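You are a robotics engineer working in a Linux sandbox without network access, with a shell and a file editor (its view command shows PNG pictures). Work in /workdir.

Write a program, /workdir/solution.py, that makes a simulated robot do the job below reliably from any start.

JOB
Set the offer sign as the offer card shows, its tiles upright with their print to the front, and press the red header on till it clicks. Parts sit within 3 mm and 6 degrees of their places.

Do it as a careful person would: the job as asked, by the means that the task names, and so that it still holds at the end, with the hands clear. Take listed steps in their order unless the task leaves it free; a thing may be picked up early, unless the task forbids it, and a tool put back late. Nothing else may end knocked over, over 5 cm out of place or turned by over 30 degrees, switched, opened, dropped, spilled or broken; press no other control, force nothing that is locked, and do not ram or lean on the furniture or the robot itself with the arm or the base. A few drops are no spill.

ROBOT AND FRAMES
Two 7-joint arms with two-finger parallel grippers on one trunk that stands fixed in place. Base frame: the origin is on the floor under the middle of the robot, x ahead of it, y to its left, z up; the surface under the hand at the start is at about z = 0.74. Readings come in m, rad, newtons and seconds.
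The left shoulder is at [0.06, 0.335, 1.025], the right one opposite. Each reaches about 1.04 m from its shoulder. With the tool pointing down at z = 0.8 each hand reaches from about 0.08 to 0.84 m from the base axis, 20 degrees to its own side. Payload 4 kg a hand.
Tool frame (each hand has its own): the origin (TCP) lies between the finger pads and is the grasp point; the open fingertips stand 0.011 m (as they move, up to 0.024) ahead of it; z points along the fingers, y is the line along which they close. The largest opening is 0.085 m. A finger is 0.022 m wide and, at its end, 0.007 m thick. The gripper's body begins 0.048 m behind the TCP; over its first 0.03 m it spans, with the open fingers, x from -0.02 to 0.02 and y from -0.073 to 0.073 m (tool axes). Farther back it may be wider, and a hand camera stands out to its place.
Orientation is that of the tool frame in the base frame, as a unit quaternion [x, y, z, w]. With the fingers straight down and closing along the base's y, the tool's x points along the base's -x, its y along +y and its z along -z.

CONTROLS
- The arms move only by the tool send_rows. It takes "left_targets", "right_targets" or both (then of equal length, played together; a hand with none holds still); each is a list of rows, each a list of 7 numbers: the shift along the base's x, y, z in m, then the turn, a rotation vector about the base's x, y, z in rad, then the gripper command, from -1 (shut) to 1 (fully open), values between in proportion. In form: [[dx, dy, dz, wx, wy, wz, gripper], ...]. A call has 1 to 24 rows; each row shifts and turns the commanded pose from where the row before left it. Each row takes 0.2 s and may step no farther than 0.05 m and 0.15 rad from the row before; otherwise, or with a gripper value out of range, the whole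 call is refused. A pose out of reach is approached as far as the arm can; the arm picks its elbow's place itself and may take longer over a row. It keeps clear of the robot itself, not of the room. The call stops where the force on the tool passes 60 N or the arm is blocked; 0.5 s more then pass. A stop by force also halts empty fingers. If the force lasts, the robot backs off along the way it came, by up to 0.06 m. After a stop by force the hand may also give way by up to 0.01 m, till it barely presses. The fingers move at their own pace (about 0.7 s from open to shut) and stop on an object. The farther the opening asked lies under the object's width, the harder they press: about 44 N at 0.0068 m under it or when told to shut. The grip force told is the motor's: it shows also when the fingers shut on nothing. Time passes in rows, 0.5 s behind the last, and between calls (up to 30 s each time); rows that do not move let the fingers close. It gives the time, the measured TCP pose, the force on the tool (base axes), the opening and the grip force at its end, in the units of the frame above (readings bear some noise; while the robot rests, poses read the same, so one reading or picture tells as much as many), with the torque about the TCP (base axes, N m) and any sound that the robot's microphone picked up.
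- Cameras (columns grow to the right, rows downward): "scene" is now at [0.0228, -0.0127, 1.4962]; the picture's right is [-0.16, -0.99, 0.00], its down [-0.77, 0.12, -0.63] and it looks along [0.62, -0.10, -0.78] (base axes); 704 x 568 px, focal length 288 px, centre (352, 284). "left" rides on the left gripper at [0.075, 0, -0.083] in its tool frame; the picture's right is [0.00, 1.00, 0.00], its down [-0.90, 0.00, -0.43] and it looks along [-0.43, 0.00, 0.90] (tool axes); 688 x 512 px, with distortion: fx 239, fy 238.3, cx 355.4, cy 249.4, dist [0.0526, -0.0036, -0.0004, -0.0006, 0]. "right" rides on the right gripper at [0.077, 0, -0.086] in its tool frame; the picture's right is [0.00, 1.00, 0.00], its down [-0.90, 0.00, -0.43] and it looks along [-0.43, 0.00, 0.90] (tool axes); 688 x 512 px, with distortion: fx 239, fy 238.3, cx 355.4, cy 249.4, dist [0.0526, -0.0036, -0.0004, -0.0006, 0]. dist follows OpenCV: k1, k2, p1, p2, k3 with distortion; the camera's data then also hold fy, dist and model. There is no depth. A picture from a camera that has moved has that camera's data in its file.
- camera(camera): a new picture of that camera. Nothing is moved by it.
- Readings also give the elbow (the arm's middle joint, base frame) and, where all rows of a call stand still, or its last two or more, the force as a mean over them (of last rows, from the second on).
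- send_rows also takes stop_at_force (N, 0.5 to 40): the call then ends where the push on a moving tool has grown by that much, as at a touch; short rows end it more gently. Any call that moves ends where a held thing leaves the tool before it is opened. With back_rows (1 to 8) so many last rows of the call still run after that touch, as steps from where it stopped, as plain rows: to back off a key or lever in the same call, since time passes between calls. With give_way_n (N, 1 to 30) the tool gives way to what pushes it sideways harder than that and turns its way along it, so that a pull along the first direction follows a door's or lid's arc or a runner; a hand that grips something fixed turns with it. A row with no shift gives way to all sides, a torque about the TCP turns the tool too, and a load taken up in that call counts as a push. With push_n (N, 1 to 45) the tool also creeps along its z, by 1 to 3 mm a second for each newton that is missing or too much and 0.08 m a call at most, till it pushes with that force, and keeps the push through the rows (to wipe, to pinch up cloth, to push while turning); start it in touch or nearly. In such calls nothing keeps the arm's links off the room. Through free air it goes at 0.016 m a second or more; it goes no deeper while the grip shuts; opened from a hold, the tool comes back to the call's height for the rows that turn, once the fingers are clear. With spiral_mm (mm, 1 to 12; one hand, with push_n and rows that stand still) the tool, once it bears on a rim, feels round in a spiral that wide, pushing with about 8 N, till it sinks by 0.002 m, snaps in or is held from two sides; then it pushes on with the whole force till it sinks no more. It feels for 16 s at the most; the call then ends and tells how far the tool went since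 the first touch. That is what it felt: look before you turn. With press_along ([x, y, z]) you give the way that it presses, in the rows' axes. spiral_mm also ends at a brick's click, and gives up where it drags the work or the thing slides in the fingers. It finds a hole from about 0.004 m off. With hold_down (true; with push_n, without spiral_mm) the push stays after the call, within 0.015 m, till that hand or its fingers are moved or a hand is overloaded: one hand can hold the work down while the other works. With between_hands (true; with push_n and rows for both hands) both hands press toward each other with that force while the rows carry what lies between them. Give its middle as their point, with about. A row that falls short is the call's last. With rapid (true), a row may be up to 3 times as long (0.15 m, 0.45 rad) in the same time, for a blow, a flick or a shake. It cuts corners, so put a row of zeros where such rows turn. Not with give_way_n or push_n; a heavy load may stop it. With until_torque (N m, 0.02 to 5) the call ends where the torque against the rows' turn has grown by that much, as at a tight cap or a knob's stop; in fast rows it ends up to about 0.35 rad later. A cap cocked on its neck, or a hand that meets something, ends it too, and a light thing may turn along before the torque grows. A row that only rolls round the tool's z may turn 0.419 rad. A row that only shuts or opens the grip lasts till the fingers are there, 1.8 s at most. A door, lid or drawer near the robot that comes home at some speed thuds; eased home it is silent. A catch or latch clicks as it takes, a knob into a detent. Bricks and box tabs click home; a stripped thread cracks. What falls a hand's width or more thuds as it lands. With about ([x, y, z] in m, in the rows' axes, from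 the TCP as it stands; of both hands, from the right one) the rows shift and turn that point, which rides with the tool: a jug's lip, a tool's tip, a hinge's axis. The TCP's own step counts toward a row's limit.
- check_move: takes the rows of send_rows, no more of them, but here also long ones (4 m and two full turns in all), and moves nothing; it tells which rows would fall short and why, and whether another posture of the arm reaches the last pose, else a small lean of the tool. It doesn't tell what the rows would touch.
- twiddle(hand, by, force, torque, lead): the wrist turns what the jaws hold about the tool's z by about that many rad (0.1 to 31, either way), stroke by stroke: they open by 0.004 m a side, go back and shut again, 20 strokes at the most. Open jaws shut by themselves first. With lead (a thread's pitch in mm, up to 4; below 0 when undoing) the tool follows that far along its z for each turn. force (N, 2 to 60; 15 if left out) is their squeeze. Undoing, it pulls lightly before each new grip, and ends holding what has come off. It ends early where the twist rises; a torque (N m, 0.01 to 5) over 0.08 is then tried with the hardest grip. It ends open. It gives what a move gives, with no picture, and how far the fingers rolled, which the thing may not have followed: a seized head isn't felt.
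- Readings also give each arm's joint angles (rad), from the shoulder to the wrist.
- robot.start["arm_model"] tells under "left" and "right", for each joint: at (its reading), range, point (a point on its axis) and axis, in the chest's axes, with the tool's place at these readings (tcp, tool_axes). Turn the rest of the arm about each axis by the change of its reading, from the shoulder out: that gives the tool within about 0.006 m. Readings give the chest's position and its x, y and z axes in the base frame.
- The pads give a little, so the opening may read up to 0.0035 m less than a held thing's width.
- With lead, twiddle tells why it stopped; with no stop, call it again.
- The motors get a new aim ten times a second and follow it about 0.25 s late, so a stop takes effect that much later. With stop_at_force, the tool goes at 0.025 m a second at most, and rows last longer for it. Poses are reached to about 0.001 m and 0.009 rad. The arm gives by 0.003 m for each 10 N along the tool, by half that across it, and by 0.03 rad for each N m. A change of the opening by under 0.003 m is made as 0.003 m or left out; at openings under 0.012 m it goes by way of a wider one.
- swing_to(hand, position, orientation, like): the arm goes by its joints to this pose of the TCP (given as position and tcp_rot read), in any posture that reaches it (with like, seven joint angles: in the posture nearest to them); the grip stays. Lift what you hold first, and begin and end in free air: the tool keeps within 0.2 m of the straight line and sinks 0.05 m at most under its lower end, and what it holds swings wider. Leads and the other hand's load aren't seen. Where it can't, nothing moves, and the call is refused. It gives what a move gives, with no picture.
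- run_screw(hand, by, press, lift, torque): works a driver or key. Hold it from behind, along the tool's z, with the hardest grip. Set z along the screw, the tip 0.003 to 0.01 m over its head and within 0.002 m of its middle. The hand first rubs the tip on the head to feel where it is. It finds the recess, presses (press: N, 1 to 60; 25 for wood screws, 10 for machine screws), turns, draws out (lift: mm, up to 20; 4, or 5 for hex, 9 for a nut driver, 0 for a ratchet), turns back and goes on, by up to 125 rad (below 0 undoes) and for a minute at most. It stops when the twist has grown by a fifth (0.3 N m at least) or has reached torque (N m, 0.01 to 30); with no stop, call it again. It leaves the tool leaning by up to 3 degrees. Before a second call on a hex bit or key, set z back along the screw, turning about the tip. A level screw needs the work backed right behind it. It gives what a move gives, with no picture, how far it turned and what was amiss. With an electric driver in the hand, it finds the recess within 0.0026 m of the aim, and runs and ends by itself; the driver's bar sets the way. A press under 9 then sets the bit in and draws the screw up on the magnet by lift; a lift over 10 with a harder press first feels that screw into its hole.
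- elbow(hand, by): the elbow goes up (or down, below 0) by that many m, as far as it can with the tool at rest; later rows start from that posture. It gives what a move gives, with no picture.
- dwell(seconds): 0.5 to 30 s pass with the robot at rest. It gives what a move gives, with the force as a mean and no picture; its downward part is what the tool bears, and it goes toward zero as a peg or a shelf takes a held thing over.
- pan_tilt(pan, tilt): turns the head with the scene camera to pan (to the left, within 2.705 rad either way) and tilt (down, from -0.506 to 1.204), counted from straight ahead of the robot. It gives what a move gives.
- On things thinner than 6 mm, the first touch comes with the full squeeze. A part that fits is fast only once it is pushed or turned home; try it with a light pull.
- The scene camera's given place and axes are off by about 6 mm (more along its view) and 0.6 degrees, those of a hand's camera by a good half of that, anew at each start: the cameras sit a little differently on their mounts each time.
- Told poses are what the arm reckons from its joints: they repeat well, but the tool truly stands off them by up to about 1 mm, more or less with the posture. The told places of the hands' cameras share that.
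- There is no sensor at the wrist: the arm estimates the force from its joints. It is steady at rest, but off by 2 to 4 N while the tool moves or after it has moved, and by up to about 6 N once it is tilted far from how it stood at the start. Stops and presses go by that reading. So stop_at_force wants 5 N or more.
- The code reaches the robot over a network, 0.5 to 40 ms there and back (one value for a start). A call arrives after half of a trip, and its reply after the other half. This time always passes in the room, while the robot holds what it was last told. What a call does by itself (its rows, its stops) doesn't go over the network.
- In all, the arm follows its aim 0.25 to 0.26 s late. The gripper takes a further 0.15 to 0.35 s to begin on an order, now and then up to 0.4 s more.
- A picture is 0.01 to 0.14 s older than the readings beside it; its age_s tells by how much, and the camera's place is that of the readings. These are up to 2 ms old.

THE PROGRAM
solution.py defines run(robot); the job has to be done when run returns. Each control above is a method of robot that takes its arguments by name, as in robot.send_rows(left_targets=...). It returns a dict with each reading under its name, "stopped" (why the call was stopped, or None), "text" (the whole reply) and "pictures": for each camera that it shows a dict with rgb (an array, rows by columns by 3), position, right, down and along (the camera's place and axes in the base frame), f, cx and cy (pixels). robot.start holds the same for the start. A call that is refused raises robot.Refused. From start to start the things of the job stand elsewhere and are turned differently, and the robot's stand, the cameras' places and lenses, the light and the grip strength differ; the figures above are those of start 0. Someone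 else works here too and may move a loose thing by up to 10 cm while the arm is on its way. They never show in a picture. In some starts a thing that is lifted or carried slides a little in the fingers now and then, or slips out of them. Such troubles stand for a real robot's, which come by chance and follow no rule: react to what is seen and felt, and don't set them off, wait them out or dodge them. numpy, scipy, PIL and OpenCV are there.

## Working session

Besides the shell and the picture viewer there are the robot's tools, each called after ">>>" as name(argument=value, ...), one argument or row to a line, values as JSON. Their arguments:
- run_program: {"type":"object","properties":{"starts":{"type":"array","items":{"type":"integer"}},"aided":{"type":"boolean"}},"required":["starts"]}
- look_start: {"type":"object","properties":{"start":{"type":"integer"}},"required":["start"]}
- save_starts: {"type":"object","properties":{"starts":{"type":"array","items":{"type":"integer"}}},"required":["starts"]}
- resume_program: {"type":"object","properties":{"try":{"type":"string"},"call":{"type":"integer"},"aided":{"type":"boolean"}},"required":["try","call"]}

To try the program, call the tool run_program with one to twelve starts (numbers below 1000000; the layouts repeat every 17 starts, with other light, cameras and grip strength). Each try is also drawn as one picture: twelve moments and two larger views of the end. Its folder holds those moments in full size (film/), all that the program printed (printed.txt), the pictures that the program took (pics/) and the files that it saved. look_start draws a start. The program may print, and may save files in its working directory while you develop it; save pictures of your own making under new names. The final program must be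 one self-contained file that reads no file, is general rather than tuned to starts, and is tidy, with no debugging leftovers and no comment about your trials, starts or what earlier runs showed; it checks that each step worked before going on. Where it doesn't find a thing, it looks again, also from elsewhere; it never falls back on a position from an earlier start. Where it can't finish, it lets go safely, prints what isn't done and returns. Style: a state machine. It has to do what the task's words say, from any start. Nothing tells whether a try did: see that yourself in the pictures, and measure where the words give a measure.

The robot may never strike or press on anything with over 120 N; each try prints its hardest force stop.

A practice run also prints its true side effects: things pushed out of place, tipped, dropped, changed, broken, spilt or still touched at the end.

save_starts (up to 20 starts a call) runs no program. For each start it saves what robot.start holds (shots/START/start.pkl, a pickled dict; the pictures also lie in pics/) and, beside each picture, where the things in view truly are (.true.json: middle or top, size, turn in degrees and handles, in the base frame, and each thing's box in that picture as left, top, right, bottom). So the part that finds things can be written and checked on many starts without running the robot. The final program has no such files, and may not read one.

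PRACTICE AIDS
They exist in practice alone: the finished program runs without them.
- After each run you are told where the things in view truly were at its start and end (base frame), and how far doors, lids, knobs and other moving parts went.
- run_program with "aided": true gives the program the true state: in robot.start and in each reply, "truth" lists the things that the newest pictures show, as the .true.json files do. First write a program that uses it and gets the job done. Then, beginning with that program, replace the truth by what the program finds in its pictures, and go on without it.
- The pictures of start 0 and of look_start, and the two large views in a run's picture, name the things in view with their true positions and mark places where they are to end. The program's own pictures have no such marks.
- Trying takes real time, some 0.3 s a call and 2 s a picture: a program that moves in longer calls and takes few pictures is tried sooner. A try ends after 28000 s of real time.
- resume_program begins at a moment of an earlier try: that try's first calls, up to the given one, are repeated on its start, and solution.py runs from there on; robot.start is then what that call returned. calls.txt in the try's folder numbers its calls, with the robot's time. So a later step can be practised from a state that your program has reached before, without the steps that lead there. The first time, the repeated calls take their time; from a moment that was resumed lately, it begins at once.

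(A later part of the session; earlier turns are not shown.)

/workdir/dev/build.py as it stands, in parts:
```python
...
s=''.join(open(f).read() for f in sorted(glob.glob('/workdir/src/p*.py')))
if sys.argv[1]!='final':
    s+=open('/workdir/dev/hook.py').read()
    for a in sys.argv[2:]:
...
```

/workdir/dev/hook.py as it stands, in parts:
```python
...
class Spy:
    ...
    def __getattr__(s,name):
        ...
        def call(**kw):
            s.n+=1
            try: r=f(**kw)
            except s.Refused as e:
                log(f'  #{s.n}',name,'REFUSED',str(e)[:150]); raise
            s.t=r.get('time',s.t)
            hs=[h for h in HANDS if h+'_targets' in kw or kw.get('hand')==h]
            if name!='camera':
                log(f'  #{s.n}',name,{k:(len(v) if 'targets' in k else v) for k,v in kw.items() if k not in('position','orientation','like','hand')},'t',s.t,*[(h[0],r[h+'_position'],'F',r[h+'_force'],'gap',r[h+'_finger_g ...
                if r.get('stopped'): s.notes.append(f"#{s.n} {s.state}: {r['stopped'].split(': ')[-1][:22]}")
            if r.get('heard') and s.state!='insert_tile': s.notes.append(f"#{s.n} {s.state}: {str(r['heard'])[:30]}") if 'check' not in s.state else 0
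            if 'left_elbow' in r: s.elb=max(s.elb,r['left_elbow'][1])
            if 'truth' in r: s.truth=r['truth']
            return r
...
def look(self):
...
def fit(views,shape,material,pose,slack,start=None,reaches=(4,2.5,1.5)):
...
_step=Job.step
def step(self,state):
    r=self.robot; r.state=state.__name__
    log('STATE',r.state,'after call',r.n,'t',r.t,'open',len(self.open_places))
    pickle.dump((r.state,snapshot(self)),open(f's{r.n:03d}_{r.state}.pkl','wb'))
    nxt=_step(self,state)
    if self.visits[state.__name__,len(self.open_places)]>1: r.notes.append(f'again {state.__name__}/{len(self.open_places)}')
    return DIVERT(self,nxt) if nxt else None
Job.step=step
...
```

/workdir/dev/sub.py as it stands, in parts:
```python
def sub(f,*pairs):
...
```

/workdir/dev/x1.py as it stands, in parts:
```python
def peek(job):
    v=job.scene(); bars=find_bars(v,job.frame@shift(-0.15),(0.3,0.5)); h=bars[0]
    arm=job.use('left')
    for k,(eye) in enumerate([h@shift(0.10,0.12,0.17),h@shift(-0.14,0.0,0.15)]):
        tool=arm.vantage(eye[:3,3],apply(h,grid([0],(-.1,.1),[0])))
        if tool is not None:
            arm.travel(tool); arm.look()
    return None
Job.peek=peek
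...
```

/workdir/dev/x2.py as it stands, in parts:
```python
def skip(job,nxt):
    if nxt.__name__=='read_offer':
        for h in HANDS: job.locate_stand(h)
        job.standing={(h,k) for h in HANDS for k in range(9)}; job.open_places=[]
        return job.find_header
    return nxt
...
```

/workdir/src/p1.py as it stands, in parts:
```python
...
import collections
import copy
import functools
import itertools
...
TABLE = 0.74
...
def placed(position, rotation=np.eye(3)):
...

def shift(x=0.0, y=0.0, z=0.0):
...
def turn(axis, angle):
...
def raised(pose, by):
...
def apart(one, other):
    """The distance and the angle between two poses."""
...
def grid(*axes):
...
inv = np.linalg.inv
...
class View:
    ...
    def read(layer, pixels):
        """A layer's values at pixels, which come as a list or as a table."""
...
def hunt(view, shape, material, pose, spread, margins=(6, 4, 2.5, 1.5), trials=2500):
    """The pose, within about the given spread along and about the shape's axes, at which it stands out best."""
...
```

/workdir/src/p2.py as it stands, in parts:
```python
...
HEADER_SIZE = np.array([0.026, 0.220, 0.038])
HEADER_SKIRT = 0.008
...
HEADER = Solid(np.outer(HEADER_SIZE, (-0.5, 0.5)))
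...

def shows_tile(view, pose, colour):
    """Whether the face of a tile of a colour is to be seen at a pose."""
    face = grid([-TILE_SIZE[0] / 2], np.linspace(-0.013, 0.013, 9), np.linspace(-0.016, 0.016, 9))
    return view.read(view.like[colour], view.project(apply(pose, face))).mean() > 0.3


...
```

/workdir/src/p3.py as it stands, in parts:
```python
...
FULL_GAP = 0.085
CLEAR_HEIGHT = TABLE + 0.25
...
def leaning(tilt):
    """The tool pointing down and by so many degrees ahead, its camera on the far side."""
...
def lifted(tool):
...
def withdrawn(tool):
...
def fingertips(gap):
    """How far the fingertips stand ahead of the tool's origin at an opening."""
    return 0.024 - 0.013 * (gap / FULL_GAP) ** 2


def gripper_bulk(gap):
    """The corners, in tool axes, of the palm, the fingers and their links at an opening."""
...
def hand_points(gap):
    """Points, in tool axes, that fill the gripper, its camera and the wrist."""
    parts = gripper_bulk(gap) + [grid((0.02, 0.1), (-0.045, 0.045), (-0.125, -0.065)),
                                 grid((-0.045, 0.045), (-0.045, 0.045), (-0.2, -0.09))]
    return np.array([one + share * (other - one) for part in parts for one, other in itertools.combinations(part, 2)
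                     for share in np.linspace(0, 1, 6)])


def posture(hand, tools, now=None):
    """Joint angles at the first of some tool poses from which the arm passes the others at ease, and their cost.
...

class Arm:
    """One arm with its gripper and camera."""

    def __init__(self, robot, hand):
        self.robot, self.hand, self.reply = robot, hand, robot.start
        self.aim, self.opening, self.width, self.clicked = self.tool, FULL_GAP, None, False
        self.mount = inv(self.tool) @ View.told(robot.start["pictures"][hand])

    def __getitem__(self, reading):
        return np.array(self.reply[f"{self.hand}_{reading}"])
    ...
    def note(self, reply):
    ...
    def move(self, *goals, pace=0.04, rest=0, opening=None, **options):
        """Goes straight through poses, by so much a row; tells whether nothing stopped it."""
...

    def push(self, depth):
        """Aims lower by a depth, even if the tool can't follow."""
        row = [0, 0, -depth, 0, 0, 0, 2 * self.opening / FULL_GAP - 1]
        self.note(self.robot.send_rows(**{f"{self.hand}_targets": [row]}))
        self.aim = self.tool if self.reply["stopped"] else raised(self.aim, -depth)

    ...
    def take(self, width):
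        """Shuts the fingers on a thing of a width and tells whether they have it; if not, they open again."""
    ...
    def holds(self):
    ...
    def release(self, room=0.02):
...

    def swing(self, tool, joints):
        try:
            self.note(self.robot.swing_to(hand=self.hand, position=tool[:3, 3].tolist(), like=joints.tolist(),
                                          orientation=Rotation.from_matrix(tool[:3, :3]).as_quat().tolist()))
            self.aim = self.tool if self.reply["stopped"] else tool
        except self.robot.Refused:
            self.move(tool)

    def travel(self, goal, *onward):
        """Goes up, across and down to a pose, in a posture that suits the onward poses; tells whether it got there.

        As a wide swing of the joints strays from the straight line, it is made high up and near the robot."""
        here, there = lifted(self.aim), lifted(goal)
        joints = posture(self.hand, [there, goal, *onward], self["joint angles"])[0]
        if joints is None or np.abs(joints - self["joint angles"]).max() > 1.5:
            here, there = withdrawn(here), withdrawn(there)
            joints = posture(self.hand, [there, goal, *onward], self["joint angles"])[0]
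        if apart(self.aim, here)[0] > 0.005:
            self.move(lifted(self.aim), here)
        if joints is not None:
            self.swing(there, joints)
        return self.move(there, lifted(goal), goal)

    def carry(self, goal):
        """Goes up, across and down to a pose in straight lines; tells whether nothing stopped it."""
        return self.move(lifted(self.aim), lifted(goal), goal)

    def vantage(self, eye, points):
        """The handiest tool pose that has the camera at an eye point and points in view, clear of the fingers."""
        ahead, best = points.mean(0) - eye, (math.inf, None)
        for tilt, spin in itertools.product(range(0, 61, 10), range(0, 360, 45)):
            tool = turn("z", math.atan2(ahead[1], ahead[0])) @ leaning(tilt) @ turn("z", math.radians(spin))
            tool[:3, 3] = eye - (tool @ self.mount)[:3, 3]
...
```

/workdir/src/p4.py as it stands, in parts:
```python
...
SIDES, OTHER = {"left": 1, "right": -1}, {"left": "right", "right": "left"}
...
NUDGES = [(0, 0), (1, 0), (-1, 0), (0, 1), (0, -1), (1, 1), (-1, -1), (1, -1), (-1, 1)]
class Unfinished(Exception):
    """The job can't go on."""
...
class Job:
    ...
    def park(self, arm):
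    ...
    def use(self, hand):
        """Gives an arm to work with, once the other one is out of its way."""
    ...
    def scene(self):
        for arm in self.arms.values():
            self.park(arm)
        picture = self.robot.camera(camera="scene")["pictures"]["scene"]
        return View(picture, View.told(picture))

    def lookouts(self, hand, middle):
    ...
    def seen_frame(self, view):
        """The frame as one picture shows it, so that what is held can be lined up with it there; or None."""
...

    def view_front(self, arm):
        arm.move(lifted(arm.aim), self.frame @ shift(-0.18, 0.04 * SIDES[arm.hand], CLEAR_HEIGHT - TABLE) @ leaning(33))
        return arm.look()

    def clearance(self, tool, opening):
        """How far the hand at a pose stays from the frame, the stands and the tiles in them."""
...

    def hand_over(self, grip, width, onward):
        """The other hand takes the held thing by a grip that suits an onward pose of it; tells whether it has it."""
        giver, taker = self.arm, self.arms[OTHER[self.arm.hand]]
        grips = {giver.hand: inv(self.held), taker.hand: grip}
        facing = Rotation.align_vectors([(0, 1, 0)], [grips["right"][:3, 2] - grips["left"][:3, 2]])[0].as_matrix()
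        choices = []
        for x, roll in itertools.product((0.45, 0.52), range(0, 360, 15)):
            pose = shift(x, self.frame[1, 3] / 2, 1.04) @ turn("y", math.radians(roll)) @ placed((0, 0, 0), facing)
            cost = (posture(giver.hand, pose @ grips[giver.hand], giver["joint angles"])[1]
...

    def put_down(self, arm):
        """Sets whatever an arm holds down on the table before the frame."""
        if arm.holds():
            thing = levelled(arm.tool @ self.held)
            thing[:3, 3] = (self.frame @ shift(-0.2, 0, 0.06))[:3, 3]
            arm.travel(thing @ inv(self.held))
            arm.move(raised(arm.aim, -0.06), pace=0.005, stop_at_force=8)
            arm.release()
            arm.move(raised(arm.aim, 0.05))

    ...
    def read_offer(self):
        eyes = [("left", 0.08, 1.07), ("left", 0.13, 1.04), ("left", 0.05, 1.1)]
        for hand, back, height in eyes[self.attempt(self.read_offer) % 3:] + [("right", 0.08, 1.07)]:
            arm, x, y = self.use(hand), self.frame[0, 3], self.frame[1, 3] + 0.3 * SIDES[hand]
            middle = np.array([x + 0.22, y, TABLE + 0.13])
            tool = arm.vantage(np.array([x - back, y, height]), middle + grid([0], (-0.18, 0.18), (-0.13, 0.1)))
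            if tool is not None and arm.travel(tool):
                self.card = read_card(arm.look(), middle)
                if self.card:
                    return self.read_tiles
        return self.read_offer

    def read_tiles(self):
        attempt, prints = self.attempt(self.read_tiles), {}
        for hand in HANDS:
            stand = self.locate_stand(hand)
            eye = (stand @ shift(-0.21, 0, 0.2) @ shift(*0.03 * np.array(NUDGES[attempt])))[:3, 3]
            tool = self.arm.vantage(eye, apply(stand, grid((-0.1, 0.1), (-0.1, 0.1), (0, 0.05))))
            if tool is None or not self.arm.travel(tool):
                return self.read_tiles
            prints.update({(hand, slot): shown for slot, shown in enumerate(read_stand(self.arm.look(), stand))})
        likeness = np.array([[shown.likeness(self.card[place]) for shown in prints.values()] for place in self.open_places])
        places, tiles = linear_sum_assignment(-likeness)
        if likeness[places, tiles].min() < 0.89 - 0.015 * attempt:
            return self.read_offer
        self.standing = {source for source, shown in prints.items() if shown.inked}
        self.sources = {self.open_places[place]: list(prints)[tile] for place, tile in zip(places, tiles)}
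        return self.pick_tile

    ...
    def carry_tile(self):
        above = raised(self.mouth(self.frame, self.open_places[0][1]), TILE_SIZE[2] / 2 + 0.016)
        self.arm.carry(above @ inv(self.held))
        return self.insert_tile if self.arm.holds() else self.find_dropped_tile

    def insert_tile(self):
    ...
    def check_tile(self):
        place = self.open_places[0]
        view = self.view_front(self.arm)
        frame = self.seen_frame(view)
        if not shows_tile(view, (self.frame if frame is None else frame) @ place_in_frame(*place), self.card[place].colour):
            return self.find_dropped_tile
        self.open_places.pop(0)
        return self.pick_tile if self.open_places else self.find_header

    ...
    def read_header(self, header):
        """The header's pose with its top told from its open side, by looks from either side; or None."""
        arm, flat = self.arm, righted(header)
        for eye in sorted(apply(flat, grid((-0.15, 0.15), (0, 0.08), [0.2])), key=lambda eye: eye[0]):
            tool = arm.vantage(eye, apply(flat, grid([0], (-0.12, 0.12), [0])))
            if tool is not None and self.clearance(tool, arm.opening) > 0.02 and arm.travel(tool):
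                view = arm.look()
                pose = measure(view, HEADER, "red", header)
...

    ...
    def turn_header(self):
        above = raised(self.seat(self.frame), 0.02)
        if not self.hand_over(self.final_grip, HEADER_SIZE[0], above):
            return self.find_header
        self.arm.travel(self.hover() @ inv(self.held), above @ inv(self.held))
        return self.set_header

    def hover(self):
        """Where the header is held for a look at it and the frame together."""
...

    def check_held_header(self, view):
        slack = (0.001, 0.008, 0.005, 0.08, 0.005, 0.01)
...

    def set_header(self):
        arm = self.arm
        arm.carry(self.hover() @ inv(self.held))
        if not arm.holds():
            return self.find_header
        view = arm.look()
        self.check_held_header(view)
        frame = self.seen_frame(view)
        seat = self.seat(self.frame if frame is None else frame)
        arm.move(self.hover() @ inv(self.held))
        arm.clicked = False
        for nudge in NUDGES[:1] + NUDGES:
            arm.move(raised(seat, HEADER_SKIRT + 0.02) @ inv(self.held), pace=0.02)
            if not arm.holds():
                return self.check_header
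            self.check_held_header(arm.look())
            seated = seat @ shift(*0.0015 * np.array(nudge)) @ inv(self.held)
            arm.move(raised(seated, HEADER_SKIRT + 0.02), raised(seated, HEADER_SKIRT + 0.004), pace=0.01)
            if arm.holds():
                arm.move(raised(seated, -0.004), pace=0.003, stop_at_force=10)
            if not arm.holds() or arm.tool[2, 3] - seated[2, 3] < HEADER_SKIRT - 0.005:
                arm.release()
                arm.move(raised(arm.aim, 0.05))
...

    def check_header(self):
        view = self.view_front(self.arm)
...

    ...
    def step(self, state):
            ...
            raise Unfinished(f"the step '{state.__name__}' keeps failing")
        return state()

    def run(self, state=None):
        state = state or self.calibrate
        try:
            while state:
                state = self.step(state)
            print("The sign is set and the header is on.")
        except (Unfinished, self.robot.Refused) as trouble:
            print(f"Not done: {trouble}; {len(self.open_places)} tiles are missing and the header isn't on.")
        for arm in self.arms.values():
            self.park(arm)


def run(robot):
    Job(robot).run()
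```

```bash
cd /workdir && python3 - <<'E'
import sys; sys.path.insert(0,'dev')
from sub import sub
p=open('src/p3.py').read()
a=p.index('    def swing(self'); b=p.index('    def carry(self')
p=p[:a]+'''    def swing(self, tool, joints):
        """Goes by the joints to a pose; tells whether the robot found a way."""
        try:
            self.note(self.robot.swing_to(hand=self.hand, position=tool[:3, 3].tolist(), like=joints.tolist(),
                                          orientation=Rotation.from_matrix(tool[:3, :3]).as_quat().tolist()))
        except self.robot.Refused:
            return False
        self.aim = self.tool if self.reply["stopped"] else tool
        if self.reply["stopped"]:
            raise Hindered(self.reply["stopped"])
        return True

    def travel(self, goal, *onward):
        """Goes up, across and down to a pose, in a posture that suits the onward poses.

        As a wide swing of the joints strays from the straight line, it is made high up and near the robot."""
        here, there = lifted(self.aim), lifted(goal)
        joints = posture(self.hand, [there, goal, *onward], self["joint angles"])[0]
        if joints is None or np.abs(joints - self["joint angles"]).max() > 1.5:
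            here, there = withdrawn(here), withdrawn(there)
            joints = posture(self.hand, [there, goal, *onward], self["joint angles"])[0]
        if joints is None:
            raise Hindered("a pose is out of reach")
        if apart(self.aim, here)[0] > 0.005:
            self.go(lifted(self.aim), here)
        if not self.swing(there, joints):
            between = shift(0.45, (here[1, 3] + there[1, 3]) / 2, 1.08) @ leaning(25)
            if not (self.swing(between, posture(self.hand, between)[0]) and self.swing(there, joints)):
                raise Hindered("the arm finds no way")
        self.go(lifted(goal), goal)

'''+p[b:]
open('src/p3.py','w').write(p)
sub('src/p3.py',
('0.013 * (gap / FULL_GAP) ** 2','0.013 * (gap / FULL_GAP) ** 3'),
('''    parts = gripper_bulk(gap) + [grid((0.02, 0.1), (-0.045, 0.045), (-0.125, -0.065)),
                                 grid((-0.045, 0.045), (-0.045, 0.045), (-0.2, -0.09))]''',
'''    parts = gripper_bulk(gap) + [grid((-0.062, 0.1), (-0.025, 0.025), (-0.125, -0.062)),
                                 grid((-0.045, 0.045), (-0.045, 0.045), (-0.2, -0.09))]'''),
('''class Arm:
''','''class Hindered(Exception):
    """An arm didn't get where it was sent, or lost what it held on the way."""


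class Arm:
'''),
('''    def push(self, depth):''','''    def go(self, *goals, **options):
        """A move through free air, which nothing should stop."""
        if not self.move(*goals, **options):
            raise Hindered(self.reply["stopped"] or "a pose is out of reach")

    def push(self, depth):'''),
('''        """Goes up, across and down to a pose in straight lines; tells whether nothing stopped it."""
        return self.move(lifted''','''        """Goes up, across and down to a pose in straight lines."""
        self.go(lifted'''),
)
sub('src/p2.py',
('''def shows_tile(''','''def find_held(view, shape, material, tool, held):
    """The exact pose of a thing that a tool holds about as known, though it may have slid and turned; or None."""
    across = np.abs(held[1, :3])
    slack, spread = np.r_[0.005 - 0.0035 * across, 0.01 + 0.07 * across], np.r_[0.015 - 0.014 * across, 0.4 * across]
    pose, share = fit([view], shape, material, tool @ held, slack, reaches=(8, 4, 2.5, 1.5))
    if share < 0.7:
        fits = (pose, share), fit([view], shape, material, hunt(view, shape, material, tool @ held, spread), slack)
        pose, share = max(fits, key=lambda found: found[1])
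    return pose if share > 0.45 else None


def shows_tile('''))
p=open('src/p4.py').read()
a=p.index('    def check_held_header'); b=p.index('    def check_header')
p=p[:a]+'''    def set_header(self):
        arm = self.arm
        arm.carry(self.hover() @ inv(self.held))
        view = arm.look()
        self.check_held(view, HEADER, "red")
        frame = self.seen_frame(view)
        seat = self.seat(self.frame if frame is None else frame)
        arm.go(self.hover() @ inv(self.held))
        arm.clicked = self.pressed = False
        for nudge in NUDGES[:1] + NUDGES:
            arm.go(raised(seat, HEADER_SKIRT + 0.02) @ inv(self.held), pace=0.02)
            self.check_held(arm.look(), HEADER, "red")
            seated = seat @ shift(*0.0015 * np.array(nudge)) @ inv(self.held)
            arm.go(raised(seated, HEADER_SKIRT + 0.02), raised(seated, HEADER_SKIRT + 0.004), pace=0.01)
            arm.move(raised(seated, -0.004), pace=0.003, stop_at_force=10)
            if not arm.holds() or arm.tool[2, 3] - seated[2, 3] < HEADER_SKIRT - 0.005:
                arm.release()
                arm.go(raised(arm.aim, 0.05))
                return self.check_header
        raise Unfinished("the header doesn't go onto the frame")

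'''+p[b:]
a=p.index('    def hand_over'); b=p.index('    def put_down')
p=p[:a]+'''    def meeting(self, taker, grip, onward):
        """The pose at which the held thing is easiest to take by a grip that is to reach an onward pose of it."""
        giver = self.arm
        grips = {giver.hand: inv(self.held), taker.hand: grip}
        facing = Rotation.align_vectors([(0, 1, 0)], [grips["right"][:3, 2] - grips["left"][:3, 2]])[0].as_matrix()

        def cost(pose):
            return (posture(giver.hand, pose @ grips[giver.hand], giver["joint angles"])[1]
                    + posture(taker.hand, [pose @ grip @ shift(z=-0.08), pose @ grip, onward @ grip])[1]
                    + sum(5 * max(0, (pose @ tool)[2, 2]) for tool in grips.values()))

        return min((shift(x, self.frame[1, 3] / 2, 1.04) @ turn("y", math.radians(roll)) @ placed((0, 0, 0), facing)
                    for x in (0.45, 0.52) for roll in range(0, 360, 15)), key=cost)

    def hand_over(self, shape, material, grip, width, onward):
        """The other hand takes the held thing by a grip that suits an onward pose of it."""
        giver, taker = self.arm, self.arms[OTHER[self.arm.hand]]
        pose, aside = self.meeting(taker, grip, onward), 0.12 * SIDES[giver.hand]
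        given = pose @ inv(self.held)
        giver.travel(shift(y=aside) @ given, given)
        taker.opening = width + 0.024
        taker.travel(shift(y=-aside) @ pose @ grip @ shift(z=-0.08), pose @ grip, onward @ grip)
        giver.go(given)
        try:
            taker.go(pose @ grip @ shift(z=-0.08))
            for backs in ((0.08, 0.04), (0.04, 0)):
                self.check_held(taker.look(), shape, material)
                taker.go(*(giver.tool @ self.held @ grip @ shift(z=-back) for back in backs), pace=0.01, stop_at_force=10)
            if not taker.take(width):
                raise Hindered("the other hand didn't get hold")
        except Hindered:
            taker.move(taker.aim @ shift(z=-0.08), shift(y=-aside) @ taker.aim @ shift(z=-0.08))
            raise
        self.held, self.arm = inv(taker.tool) @ giver.tool @ self.held, taker
        giver.release()
        giver.go(given @ shift(z=-0.08), shift(y=aside) @ given @ shift(z=-0.08))
        self.park(giver)

'''+p[b:]
open('src/p4.py','w').write(p)
sub('src/p4.py',
('''        if not self.hand_over(self.final_grip, HEADER_SIZE[0], above):
            return self.find_header
''','''        self.hand_over(HEADER, "red", self.final_grip, HEADER_SIZE[0], above)
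'''),
('''    def view_front(self, arm):
        arm.move(lifted(arm.aim), self.frame @ shift(-0.18, 0.04 * SIDES[arm.hand], CLEAR_HEIGHT - TABLE) @ leaning(33))
        return arm.look()
''','''    def check_held(self, view, shape, material):
        """Makes sure that the working arm still has its thing, and notes how a picture shows it in the fingers."""
        if not self.arm.holds():
            raise Hindered("the held thing is gone")
        pose = find_held(view, shape, material, self.arm.tool, self.held)
        if pose is not None:
            self.held = inv(self.arm.tool) @ pose

    def view_front(self):
        arm = self.use(self.arm.hand)
        tool = self.frame @ shift(-0.18, 0.04 * SIDES[arm.hand], CLEAR_HEIGHT - TABLE) @ leaning(33)
        (arm.carry if apart(arm.aim, tool)[1] < 0.6 else arm.travel)(tool)
        return arm.look()
'''),
('''        view = self.view_front(self.arm)
        frame = self.seen_frame(view)
        if not shows''','''        view = self.view_front()
        frame = self.seen_frame(view)
        if not shows'''),
('''        view = self.view_front(self.arm)
        frame = self.seen_frame(view)
        seat''','''        view = self.view_front()
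        frame = self.seen_frame(view)
        seat'''),
('''            if tool is not None and arm.travel(tool):
                self.card''','''            if tool is not None:
                arm.travel(tool)
                self.card'''),
('''            if tool is None or not self.arm.travel(tool):
                return self.read_tiles
''','''            if tool is None:
                return self.read_tiles
            self.arm.travel(tool)
'''),
('''            if tool is not None and self.clearance(tool, arm.opening) > 0.02 and arm.travel(tool):
''','''            if tool is not None and self.clearance(tool, arm.opening) > 0.02 and tool[2, 3] > TABLE + 0.08:
                arm.travel(tool)
'''),
('''        return self.insert_tile if self.arm.holds() else self.find_dropped_tile
''','''        return self.insert_tile
'''),
('''        return state()

''','''        try:
            return state()
        except Hindered:
            return self.recover

    def recover(self):
        """Frees the hands and takes the job up again where it stands."""
        self.free_hands()
        if not self.sources:
            return self.survey
        return self.find_dropped_tile if self.open_places else self.check_header

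    def free_hands(self):
        for arm in sorted(self.arms.values(), key=Arm.holds):
            self.put_down(arm)
            self.park(arm)

'''),
('''        for arm in self.arms.values():
            self.park(arm)


def run''','''        with contextlib.suppress(Hindered):
            self.free_hands()


def run'''),
)
sub('src/p1.py',('import copy\n','import contextlib\nimport copy\n'))
sub('dev/hook.py',("    nxt=_step(self,state)\n","    nxt=_step(self,state)\n    if nxt==self.recover: r.notes.append('RECOVER')\n"),
("r.notes.append(f\"#{s.n} {s.state}: {r['stopped']","r.notes.append(f\"#{s.n} {s.state}: {r['stopped']") if 0 else ("                if r.get('stopped'): s.notes","                if r.get('stopped') and s.state!='press_header': s.notes"))
sub('dev/x2.py',("job.open_places=[]","job.open_places=[]; job.sources={1:1}"))
E
python3 dev/build.py dev
```

```text
1363 lines
```

>>> run_program(
  starts=[10,20,25,28,29,30,31,32,33],
)

```text
start 10: the program ran to its end; ended at 143 s after 60 calls; force stops 0; side effects: none; picture: runs/016_start10/film.png
truly, at the start (base frame, m): letter n tile middle [0.45, 0.223, 0.769], turned -59.0 degrees; figure seven tile middle [0.486, 0.163, 0.769], turned -59.0 degrees; letter s tile middle [0.523, 0.103, 0.769], turned -59.0 degrees; stroke tile middle [0.522, 0.267, 0.769], turned -59.0 degrees; letter d tile middle [0.595, 0.148, 0.769], turned -59.0 degrees; letter l tile middle [0.595, 0.312, 0.769], turned -59.0 degrees; letter p tile middle [0.499, -0.22, 0.769], turned -108.0 degrees; letter y tile middle [0.477, -0.286, 0.769], turned -108.0 degrees; rupee tile middle [0.454, -0.352, 0.769], turned -108.0 degrees; letter i tile middle [0.579, -0.247, 0.769], turned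 -108.0 degrees; figure nine tile middle [0.557, -0.313, 0.769], turned -108.0 degrees; letter o tile middle [0.535, -0.379, 0.769], turned -108.0 degrees; red sign header middle [0.496, -0.066, 0.753], turned -51.0 degrees; figure six tile middle [0.559, 0.207, 0.769], turned -59.0 degrees; tile stand middle [0.559, 0.207, 0.748], turned -59.0 degrees
truly, at the end (base frame, m): letter n tile middle [0.45, 0.223, 0.769], turned -59.0 degrees; figure seven tile middle [0.585, 0.027, 0.744], turned 109.0 degrees; letter s tile middle [0.523, 0.103, 0.769], turned -59.0 degrees; stroke tile middle [0.522, 0.267, 0.769], turned -59.0 degrees; letter d tile middle [0.595, 0.148, 0.769], turned -59.0 degrees; letter l tile middle [0.595, 0.312, 0.769], turned -59.0 degrees; letter p tile middle [0.499, -0.22, 0.769], turned -108.0 degrees; letter y tile middle [0.477, -0.286, 0.769], turned -108.0 degrees; rupee tile middle [0.67, 0.017, 0.785], turned -90.0 degrees; letter i tile middle [0.579, -0.247, 0.769], turned -108.0 degrees; figure nine tile middle [0.557, -0.313, 0.769], turned -108.0 degrees; letter o tile middle [0.535, -0.379, 0.769], turned -108.0 degrees; red sign header middle [0.496, -0.066, 0.753], turned -51.0 degrees; figure six tile middle [0.559, 0.207, 0.769], turned -59.0 degrees; tile stand middle [0.559, 0.207, 0.748], turned -59.0 degrees; tile stand middle [0.557, -0.313, 0.748], turned -108.0 degrees
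Not done: a tile was dropped; 11 tiles are missing and the header isn't on.
t 142.8 calls 60 elb 0.3179 cpu 4 #57 carry_tile: the held thing left th; #57 carry_tile: thud; RECOVER

start 20: the program ran to its end; ended at 626 s after 357 calls; force stops 0; side effects: none; picture: runs/016_start20/film.png
truly, at the start (base frame, m): letter n tile middle [0.449, 0.27, 0.769], turned -77.0 degrees; figure seven tile middle [0.465, 0.202, 0.769], turned -77.0 degrees; letter s tile middle [0.48, 0.133, 0.769], turned -77.0 degrees; stroke tile middle [0.531, 0.289, 0.769], turned -77.0 degrees; letter d tile middle [0.563, 0.153, 0.769], turned -77.0 degrees; letter l tile middle [0.614, 0.308, 0.769], turned -77.0 degrees; letter p tile middle [0.536, -0.26, 0.769], turned -106.0 degrees; letter y tile middle [0.517, -0.327, 0.769], turned -106.0 degrees; rupee tile middle [0.498, -0.394, 0.769], turned -106.0 degrees; letter i tile middle [0.618, -0.283, 0.769], turned -106.0 degrees; figure nine tile middle [0.599, -0.35, 0.769], turned -106.0 degrees; letter o tile middle [0.58, -0.417, 0.769], turned -106.0 degrees; red sign header middle [0.557, -0.093, 0.759], turned -78.0 degrees
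truly, at the end (base frame, m): letter n tile middle [0.67, -0.035, 0.831], turned -90.0 degrees; figure seven tile middle [0.67, -0.034, 0.785], turned -90.0 degrees; letter s tile middle [0.67, -0.136, 0.877], turned -89.0 degrees; stroke tile middle [0.67, -0.137, 0.785], turned -90.0 degrees; letter d tile middle [0.67, 0.017, 0.877], turned -90.0 degrees; letter l tile middle [0.67, -0.085, 0.831], turned -90.0 degrees; letter p tile middle [0.67, -0.086, 0.877], turned -90.0 degrees; letter y tile middle [0.67, -0.137, 0.831], turned -89.0 degrees; rupee tile middle [0.67, 0.017, 0.785], turned -90.0 degrees; letter i tile middle [0.67, -0.034, 0.877], turned -90.0 degrees; figure nine tile middle [0.67, -0.085, 0.785], turned -90.0 degrees; letter o tile middle [0.671, 0.017, 0.831], turned -90.0 degrees; red sign header middle [0.67, -0.06, 0.925], turned -90.0 degrees; figure six tile middle [0.547, 0.221, 0.769], turned -77.0 degrees; tile stand middle [0.547, 0.221, 0.748], turned -77.0 degrees; tile stand middle [0.599, -0.35, 0.748], turned -106.0 degrees
The sign is set and the header is on.
t 626.2 calls 357 elb 0.3539 cpu 14 #100 insert_tile: the force on the tool ; #160 insert_tile: the force on the tool ; #182 insert_tile: the force on the tool ; #188 insert_tile: the force on the tool ; #192 insert_tile: the force on the tool ; again find_header/0; again pick_header/0; again pick_header/0; again set_header/0; again check_header/0; #350 press_header: snap; again check_header/0

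start 25: the program ran to its end; ended at 564 s after 309 calls; force stops 0; side effects: none; picture: runs/016_start25/film.png
truly, at the start (base frame, m): letter n tile middle [0.572, 0.276, 0.769], turned -89.0 degrees; figure seven tile middle [0.573, 0.206, 0.769], turned -89.0 degrees; letter s tile middle [0.574, 0.136, 0.769], turned -89.0 degrees; stroke tile middle [0.657, 0.277, 0.769], turned -89.0 degrees; letter d tile middle [0.659, 0.137, 0.769], turned -89.0 degrees; letter l tile middle [0.742, 0.278, 0.769], turned -89.0 degrees; letter p tile middle [0.479, -0.229, 0.769], turned -109.0 degrees; letter y tile middle [0.456, -0.295, 0.769], turned -109.0 degrees; rupee tile middle [0.434, -0.362, 0.769], turned -109.0 degrees; letter i tile middle [0.56, -0.257, 0.769], turned -109.0 degrees; figure nine tile middle [0.537, -0.323, 0.769], turned -109.0 degrees; letter o tile middle [0.514, -0.389, 0.769], turned -109.0 degrees; red sign header middle [0.541, -0.057, 0.759], turned -87.0 degrees; tile stand middle [0.537, -0.323, 0.748], turned -109.0 degrees; figure one tile middle [0.617, -0.351, 0.769], turned -109.0 degrees; figure six tile middle [0.658, 0.207, 0.769], turned -89.0 degrees
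truly, at the end (base frame, m): letter n tile middle [0.67, -0.034, 0.831], turned -90.0 degrees; figure seven tile middle [0.67, -0.034, 0.785], turned -90.0 degrees; letter s tile middle [0.67, -0.136, 0.877], turned -89.0 degrees; stroke tile middle [0.67, -0.137, 0.785], turned -90.0 degrees; letter d tile middle [0.67, 0.017, 0.877], turned -89.0 degrees; letter l tile middle [0.67, -0.085, 0.831], turned -90.0 degrees; letter p tile middle [0.671, -0.086, 0.877], turned -90.0 degrees; letter y tile middle [0.67, -0.137, 0.831], turned -90.0 degrees; rupee tile middle [0.67, 0.016, 0.785], turned -90.0 degrees; letter i tile middle [0.67, -0.034, 0.877], turned -90.0 degrees; figure nine tile middle [0.671, -0.086, 0.785], turned -90.0 degrees; letter o tile middle [0.67, 0.016, 0.831], turned -90.0 degrees; red sign header middle [0.67, -0.06, 0.925], turned -90.0 degrees; tile stand middle [0.537, -0.323, 0.748], turned -109.0 degrees; figure one tile middle [0.617, -0.351, 0.769], turned -109.0 degrees; figure six tile middle [0.658, 0.207, 0.769], turned -89.0 degrees
The sign is set and the header is on.
t 563.6 calls 309 elb 0.362 cpu 12 #273 set_header: the force on the tool ; #277 set_header: the force on the tool ; #281 set_header: the force on the tool ; #302 press_header: snap; again check_header/0

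start 28: the program ran to its end; ended at 552 s after 328 calls; force stops 0; side effects: none; picture: runs/016_start28/film.png
truly, at the start (base frame, m): letter n tile middle [0.432, 0.23, 0.769], turned -63.0 degrees; figure seven tile middle [0.463, 0.168, 0.769], turned -63.0 degrees; letter s tile middle [0.495, 0.105, 0.769], turned -63.0 degrees; stroke tile middle [0.508, 0.268, 0.769], turned -63.0 degrees; letter d tile middle [0.571, 0.143, 0.769], turned -63.0 degrees; letter l tile middle [0.584, 0.307, 0.769], turned -63.0 degrees; letter p tile middle [0.561, -0.275, 0.769], turned -96.0 degrees; letter y tile middle [0.554, -0.345, 0.769], turned -96.0 degrees; rupee tile middle [0.547, -0.415, 0.769], turned -96.0 degrees; letter i tile middle [0.645, -0.284, 0.769], turned -96.0 degrees; figure nine tile middle [0.638, -0.353, 0.769], turned -96.0 degrees; letter o tile middle [0.632, -0.423, 0.769], turned -96.0 degrees; red sign header middle [0.555, -0.092, 0.759], turned -78.0 degrees; tile stand middle [0.638, -0.353, 0.748], turned -96.0 degrees
truly, at the end (base frame, m): letter n tile middle [0.67, -0.035, 0.831], turned -90.0 degrees; figure seven tile middle [0.67, -0.034, 0.785], turned -90.0 degrees; letter s tile middle [0.67, -0.137, 0.877], turned -90.0 degrees; stroke tile middle [0.67, -0.136, 0.785], turned -90.0 degrees; letter d tile middle [0.67, 0.018, 0.877], turned -90.0 degrees; letter l tile middle [0.67, -0.085, 0.831], turned -90.0 degrees; letter p tile middle [0.67, -0.085, 0.877], turned -90.0 degrees; letter y tile middle [0.671, -0.137, 0.831], turned -90.0 degrees; rupee tile middle [0.67, 0.017, 0.785], turned -90.0 degrees; letter i tile middle [0.67, -0.035, 0.877], turned -90.0 degrees;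 figure nine tile middle [0.67, -0.086, 0.785], turned -90.0 degrees; letter o tile middle [0.67, 0.017, 0.831], turned -89.0 degrees; red sign header middle [0.67, -0.06, 0.925], turned -90.0 degrees; figure six tile middle [0.539, 0.206, 0.769], turned -63.0 degrees; tile stand middle [0.539, 0.206, 0.748], turned -63.0 degrees; tile stand middle [0.638, -0.353, 0.748], turned -96.0 degrees
The sign is set and the header is on.
t 552.5 calls 328 elb 0.34 cpu 12 #151 insert_tile: the force on the tool ; #247 insert_tile: the force on the tool ; #251 insert_tile: the force on the tool ; #257 insert_tile: the force on the tool ; #291 set_header: the force on the tool ; #295 set_header: the force on the tool ; #299 set_header: the force on the tool ; #321 press_header: snap; again check_header/0

start 29: the program ran to its end; ended at 607 s after 350 calls; force stops 0; side effects: none; picture: runs/016_start29/film.png
truly, at the start (base frame, m): letter n tile middle [0.59, 0.4, 0.769], turned -86.0 degrees; figure seven tile middle [0.595, 0.331, 0.769], turned -86.0 degrees; letter s tile middle [0.601, 0.261, 0.769], turned -86.0 degrees; stroke tile middle [0.675, 0.407, 0.769], turned -86.0 degrees; letter d tile middle [0.686, 0.267, 0.769], turned -86.0 degrees; letter l tile middle [0.76, 0.413, 0.769], turned -86.0 degrees; letter p tile middle [0.574, -0.169, 0.769], turned -85.0 degrees; letter y tile middle [0.58, -0.238, 0.769], turned -85.0 degrees; rupee tile middle [0.586, -0.308, 0.769], turned -85.0 degrees; letter i tile middle [0.658, -0.161, 0.769], turned -85.0 degrees; figure nine tile middle [0.665, -0.231, 0.769], turned -85.0 degrees; letter o tile middle [0.671, -0.301, 0.769], turned -85.0 degrees; red sign header middle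 [0.595, 0.058, 0.759], turned -94.0 degrees; tile stand middle [0.665, -0.231, 0.748], turned -85.0 degrees; figure six tile middle [0.68, 0.337, 0.769], turned -86.0 degrees; tile stand middle [0.68, 0.337, 0.748], turned -86.0 degrees
truly, at the end (base frame, m): letter n tile middle [0.72, 0.066, 0.831], turned -90.0 degrees; figure seven tile middle [0.72, 0.066, 0.785], turned -90.0 degrees; letter s tile middle [0.72, -0.037, 0.877], turned -89.0 degrees; stroke tile middle [0.72, -0.037, 0.785], turned -90.0 degrees; letter d tile middle [0.72, 0.118, 0.877], turned -90.0 degrees; letter l tile middle [0.72, 0.015, 0.831], turned -90.0 degrees; letter p tile middle [0.72, 0.014, 0.877], turned -90.0 degrees; letter y tile middle [0.72, -0.037, 0.831], turned -90.0 degrees; rupee tile middle [0.72, 0.117, 0.785], turned -90.0 degrees; letter i tile middle [0.721, 0.066, 0.877], turned -90.0 degrees; figure nine tile middle [0.72, 0.014, 0.785], turned -90.0 degrees; letter o tile middle [0.72, 0.117, 0.831], turned -89.0 degrees; red sign header middle [0.72, 0.04, 0.926], turned -90.0 degrees; figure six tile middle [0.681, 0.337, 0.769], turned -86.0 degrees; tile stand middle [0.665, -0.231, 0.748], turned -85.0 degrees; tile stand middle [0.681, 0.337, 0.748], turned -86.0 degrees
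Not done: the step 'find_header' keeps failing; 0 tiles are missing and the header isn't on.
t 606.9 calls 350 elb 0.3599 cpu 13 again pick_header/0; #279 drag_header: the force on the tool ; again find_header/0; again find_header/0; again find_header/0; again find_header/0; again find_header/0

start 30: the program ran to its end; ended at 563 s after 324 calls; force stops 0; side effects: none; picture: runs/016_start30/film.png
truly, at the start (base frame, m): letter n tile middle [0.427, 0.291, 0.769], turned -77.0 degrees; figure seven tile middle [0.443, 0.223, 0.769], turned -77.0 degrees; letter s tile middle [0.459, 0.155, 0.769], turned -77.0 degrees; stroke tile middle [0.51, 0.311, 0.769], turned -77.0 degrees; letter d tile middle [0.542, 0.174, 0.769], turned -77.0 degrees; letter l tile middle [0.592, 0.33, 0.769], turned -77.0 degrees; letter p tile middle [0.548, -0.187, 0.769], turned -107.0 degrees; letter y tile middle [0.528, -0.254, 0.769], turned -107.0 degrees; rupee tile middle [0.508, -0.321, 0.769], turned -107.0 degrees; letter i tile middle [0.629, -0.211, 0.769], turned -107.0 degrees; figure nine tile middle [0.609, -0.278, 0.769], turned -107.0 degrees; letter o tile middle [0.589, -0.345, 0.769], turned -107.0 degrees; red sign header middle [0.508, -0.032, 0.753], turned -136.0 degrees
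truly, at the end (base frame, m): letter n tile middle [0.67, 0.015, 0.831], turned -90.0 degrees; figure seven tile middle [0.67, 0.015, 0.785], turned -90.0 degrees; letter s tile middle [0.67, -0.086, 0.877], turned -90.0 degrees; stroke tile middle [0.67, -0.087, 0.785], turned -90.0 degrees; letter d tile middle [0.67, 0.067, 0.877], turned -90.0 degrees; letter l tile middle [0.67, -0.036, 0.831], turned -90.0 degrees; letter p tile middle [0.67, -0.035, 0.877], turned -90.0 degrees; letter y tile middle [0.67, -0.087, 0.831], turned -91.0 degrees; rupee tile middle [0.67, 0.066, 0.785], turned -91.0 degrees; letter i tile middle [0.67, 0.016, 0.877], turned -89.0 degrees; figure nine tile middle [0.67, -0.036, 0.785], turned -90.0 degrees; letter o tile middle [0.671, 0.066, 0.831], turned -90.0 degrees; red sign header middle [0.67, -0.01, 0.925], turned 90.0 degrees; figure six tile middle [0.526, 0.243, 0.769], turned -77.0 degrees; tile stand middle [0.526, 0.243, 0.748], turned -77.0 degrees; tile stand middle [0.61, -0.278, 0.748], turned -107.0 degrees
The sign is set and the header is on.
t 562.6 calls 324 elb 0.331 cpu 13 #175 insert_tile: the force on the tool ; #317 press_header: snap; again check_header/0

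start 31: the program ran to its end; ended at 504 s after 289 calls; force stops 0; side effects: none; picture: runs/016_start31/film.png
truly, at the start (base frame, m): letter n tile middle [0.507, 0.287, 0.769], turned -95.0 degrees; figure seven tile middle [0.5, 0.218, 0.769], turned -95.0 degrees; letter s tile middle [0.493, 0.148, 0.769], turned -95.0 degrees; stroke tile middle [0.591, 0.279, 0.769], turned -95.0 degrees; letter d tile middle [0.578, 0.14, 0.769], turned -95.0 degrees; letter l tile middle [0.676, 0.271, 0.769], turned -95.0 degrees; letter p tile middle [0.509, -0.247, 0.769], turned -86.0 degrees; letter y tile middle [0.513, -0.317, 0.769], turned -86.0 degrees; rupee tile middle [0.518, -0.387, 0.769], turned -86.0 degrees; letter i tile middle [0.594, -0.242, 0.769], turned -86.0 degrees; figure nine tile middle [0.598, -0.311, 0.769], turned -86.0 degrees; letter o tile middle [0.603, -0.381, 0.769], turned -86.0 degrees; red sign header middle [0.501, -0.036, 0.759], turned -89.0 degrees; figure six tile middle [0.585, 0.21, 0.769], turned -95.0 degrees; tile stand middle [0.585, 0.21, 0.748], turned -95.0 degrees; tile stand middle [0.598, -0.311, 0.748], turned -86.0 degrees
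truly, at the end (base frame, m): letter n tile middle [0.67, -0.034, 0.831], turned -90.0 degrees; figure seven tile middle [0.67, -0.034, 0.785], turned -90.0 degrees; letter s tile middle [0.67, -0.137, 0.877], turned -90.0 degrees; stroke tile middle [0.67, -0.136, 0.785], turned -90.0 degrees; letter d tile middle [0.67, 0.016, 0.877], turned -90.0 degrees; letter l tile middle [0.67, -0.085, 0.831], turned -90.0 degrees; letter p tile middle [0.67, -0.085, 0.877], turned -90.0 degrees; letter y tile middle [0.671, -0.137, 0.831], turned -90.0 degrees; rupee tile middle [0.67, 0.017, 0.785], turned -90.0 degrees; letter i tile middle [0.67, -0.035, 0.877], turned -89.0 degrees; figure nine tile middle [0.67, -0.085, 0.785], turned -90.0 degrees; letter o tile middle [0.67, 0.017, 0.831], turned -90.0 degrees; red sign header middle [0.67, -0.06, 0.925], turned -90.0 degrees; figure six tile middle [0.585, 0.21, 0.769], turned -95.0 degrees; tile stand middle [0.585, 0.21, 0.748], turned -95.0 degrees; tile stand middle [0.598, -0.311, 0.748], turned -86.0 degrees
The sign is set and the header is on.
t 504.2 calls 289 elb 0.3598 cpu 12 #282 press_header: snap; again check_header/0

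start 32: the program ran to its end; ended at 659 s after 360 calls; force stops 0; side effects: none; picture: runs/016_start32/film.png
truly, at the start (base frame, m): letter n tile middle [0.63, 0.311, 0.769], turned -94.0 degrees; figure seven tile middle [0.625, 0.242, 0.769], turned -94.0 degrees; letter s tile middle [0.62, 0.172, 0.769], turned -94.0 degrees; stroke tile middle [0.715, 0.306, 0.769], turned -94.0 degrees; letter d tile middle [0.705, 0.166, 0.769], turned -94.0 degrees; letter l tile middle [0.8, 0.3, 0.769], turned -94.0 degrees; letter p tile middle [0.672, -0.222, 0.769], turned -104.0 degrees; letter y tile middle [0.655, -0.29, 0.769], turned -104.0 degrees; rupee tile middle [0.639, -0.358, 0.769], turned -104.0 degrees; letter i tile middle [0.755, -0.242, 0.769], turned -104.0 degrees; figure nine tile middle [0.738, -0.31, 0.769], turned -104.0 degrees; letter o tile middle [0.722, -0.378, 0.769], turned -104.0 degrees; red sign header middle [0.542, 0.014, 0.759], turned -99.0 degrees
truly, at the end (base frame, m): letter n tile middle [0.719, 0.016, 0.831], turned -90.0 degrees; figure seven tile middle [0.72, 0.015, 0.785], turned -90.0 degrees; letter s tile middle [0.72, -0.087, 0.877], turned -90.0 degrees; stroke tile middle [0.72, -0.087, 0.785], turned -90.0 degrees; letter d tile middle [0.72, 0.067, 0.877], turned -90.0 degrees; letter l tile middle [0.719, -0.036, 0.831], turned -90.0 degrees; letter p tile middle [0.72, -0.036, 0.877], turned -90.0 degrees; letter y tile middle [0.72, -0.087, 0.831], turned -90.0 degrees; rupee tile middle [0.72, 0.066, 0.785], turned -90.0 degrees; letter i tile middle [0.72, 0.015, 0.877], turned -90.0 degrees; figure nine tile middle [0.72, -0.036, 0.785], turned -90.0 degrees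; letter o tile middle [0.72, 0.066, 0.831], turned -90.0 degrees; red sign header middle [0.72, -0.01, 0.926], turned -90.0 degrees; figure six tile middle [0.71, 0.236, 0.769], turned -94.0 degrees; red bumper middle [0.62, -0.54, 0.751], turned -90.0 degrees; tile stand middle [0.71, 0.236, 0.748], turned -94.0 degrees
Not done: the step 'find_header' keeps failing; 0 tiles are missing and the header isn't on.
t 658.5 calls 360 elb 0.33 cpu 13 again pick_header/0; #288 drag_header: the force on the tool ; again find_header/0; again find_header/0; again find_header/0; again find_header/0; again find_header/0

start 33: the program ran to its end; ended at 735 s after 392 calls; force stops 0; side effects: none; picture: runs/016_start33/film.png
truly, at the start (base frame, m): letter n tile middle [0.589, 0.268, 0.769], turned -90.0 degrees; figure seven tile middle [0.589, 0.198, 0.769], turned -90.0 degrees; letter s tile middle [0.59, 0.128, 0.769], turned -90.0 degrees; stroke tile middle [0.674, 0.269, 0.769], turned -90.0 degrees; letter d tile middle [0.675, 0.129, 0.769], turned -90.0 degrees; letter l tile middle [0.759, 0.27, 0.769], turned -90.0 degrees; letter p tile middle [0.537, -0.293, 0.769], turned -72.0 degrees; letter y tile middle [0.56, -0.359, 0.769], turned -72.0 degrees; rupee tile middle [0.582, -0.426, 0.769], turned -72.0 degrees; letter i tile middle [0.618, -0.266, 0.769], turned -72.0 degrees; figure nine tile middle [0.64, -0.332, 0.769], turned -72.0 degrees; letter o tile middle [0.662, -0.399, 0.769], turned -72.0 degrees; red sign header middle [0.518, -0.061, 0.759], turned -76.0 degrees; figure six tile middle [0.674, 0.199, 0.769], turned -90.0 degrees; tile stand middle [0.674, 0.199, 0.748], turned -90.0 degrees
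truly, at the end (base frame, m): letter n tile middle [0.67, -0.034, 0.831], turned -90.0 degrees; figure seven tile middle [0.669, -0.034, 0.785], turned -90.0 degrees; letter s tile middle [0.67, -0.136, 0.877], turned -90.0 degrees; stroke tile middle [0.67, -0.136, 0.785], turned -90.0 degrees; letter d tile middle [0.67, 0.017, 0.877], turned -90.0 degrees; letter l tile middle [0.67, -0.085, 0.831], turned -89.0 degrees; letter p tile middle [0.67, -0.086, 0.877], turned -90.0 degrees; letter y tile middle [0.67, -0.137, 0.831], turned -90.0 degrees; rupee tile middle [0.669, 0.017, 0.785], turned -90.0 degrees; letter i tile middle [0.67, -0.034, 0.877], turned -90.0 degrees; figure nine tile middle [0.67, -0.085, 0.785], turned -90.0 degrees; letter o tile middle [0.67, 0.017, 0.831], turned -91.0 degrees; red sign header middle [0.619, 0.08, 0.76], turned -180.0 degrees; tile stand middle [0.64, -0.332, 0.748], turned -72.0 degrees; red bumper middle [0.57, -0.59, 0.751], turned -90.0 degrees; tile stand middle [0.675, 0.2, 0.748], turned -90.0 degrees
Not done: the step 'find_header' keeps failing; 0 tiles are missing and the header isn't on.
t 734.5 calls 392 elb 0.357 cpu 15 #116 insert_tile: the force on the tool ; #268 set_header: the held thing left th; #268 set_header: thud; RECOVER; again find_header/0; again pick_header/0; RECOVER; #313 recover: the force on the tool ; #317 recover: thud; again recover/0; again check_header/0; again find_header/0; again pick_header/0; #333 drag_header: the force on the tool ; again find_header/0; again find_header/0; again find_header/0
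```

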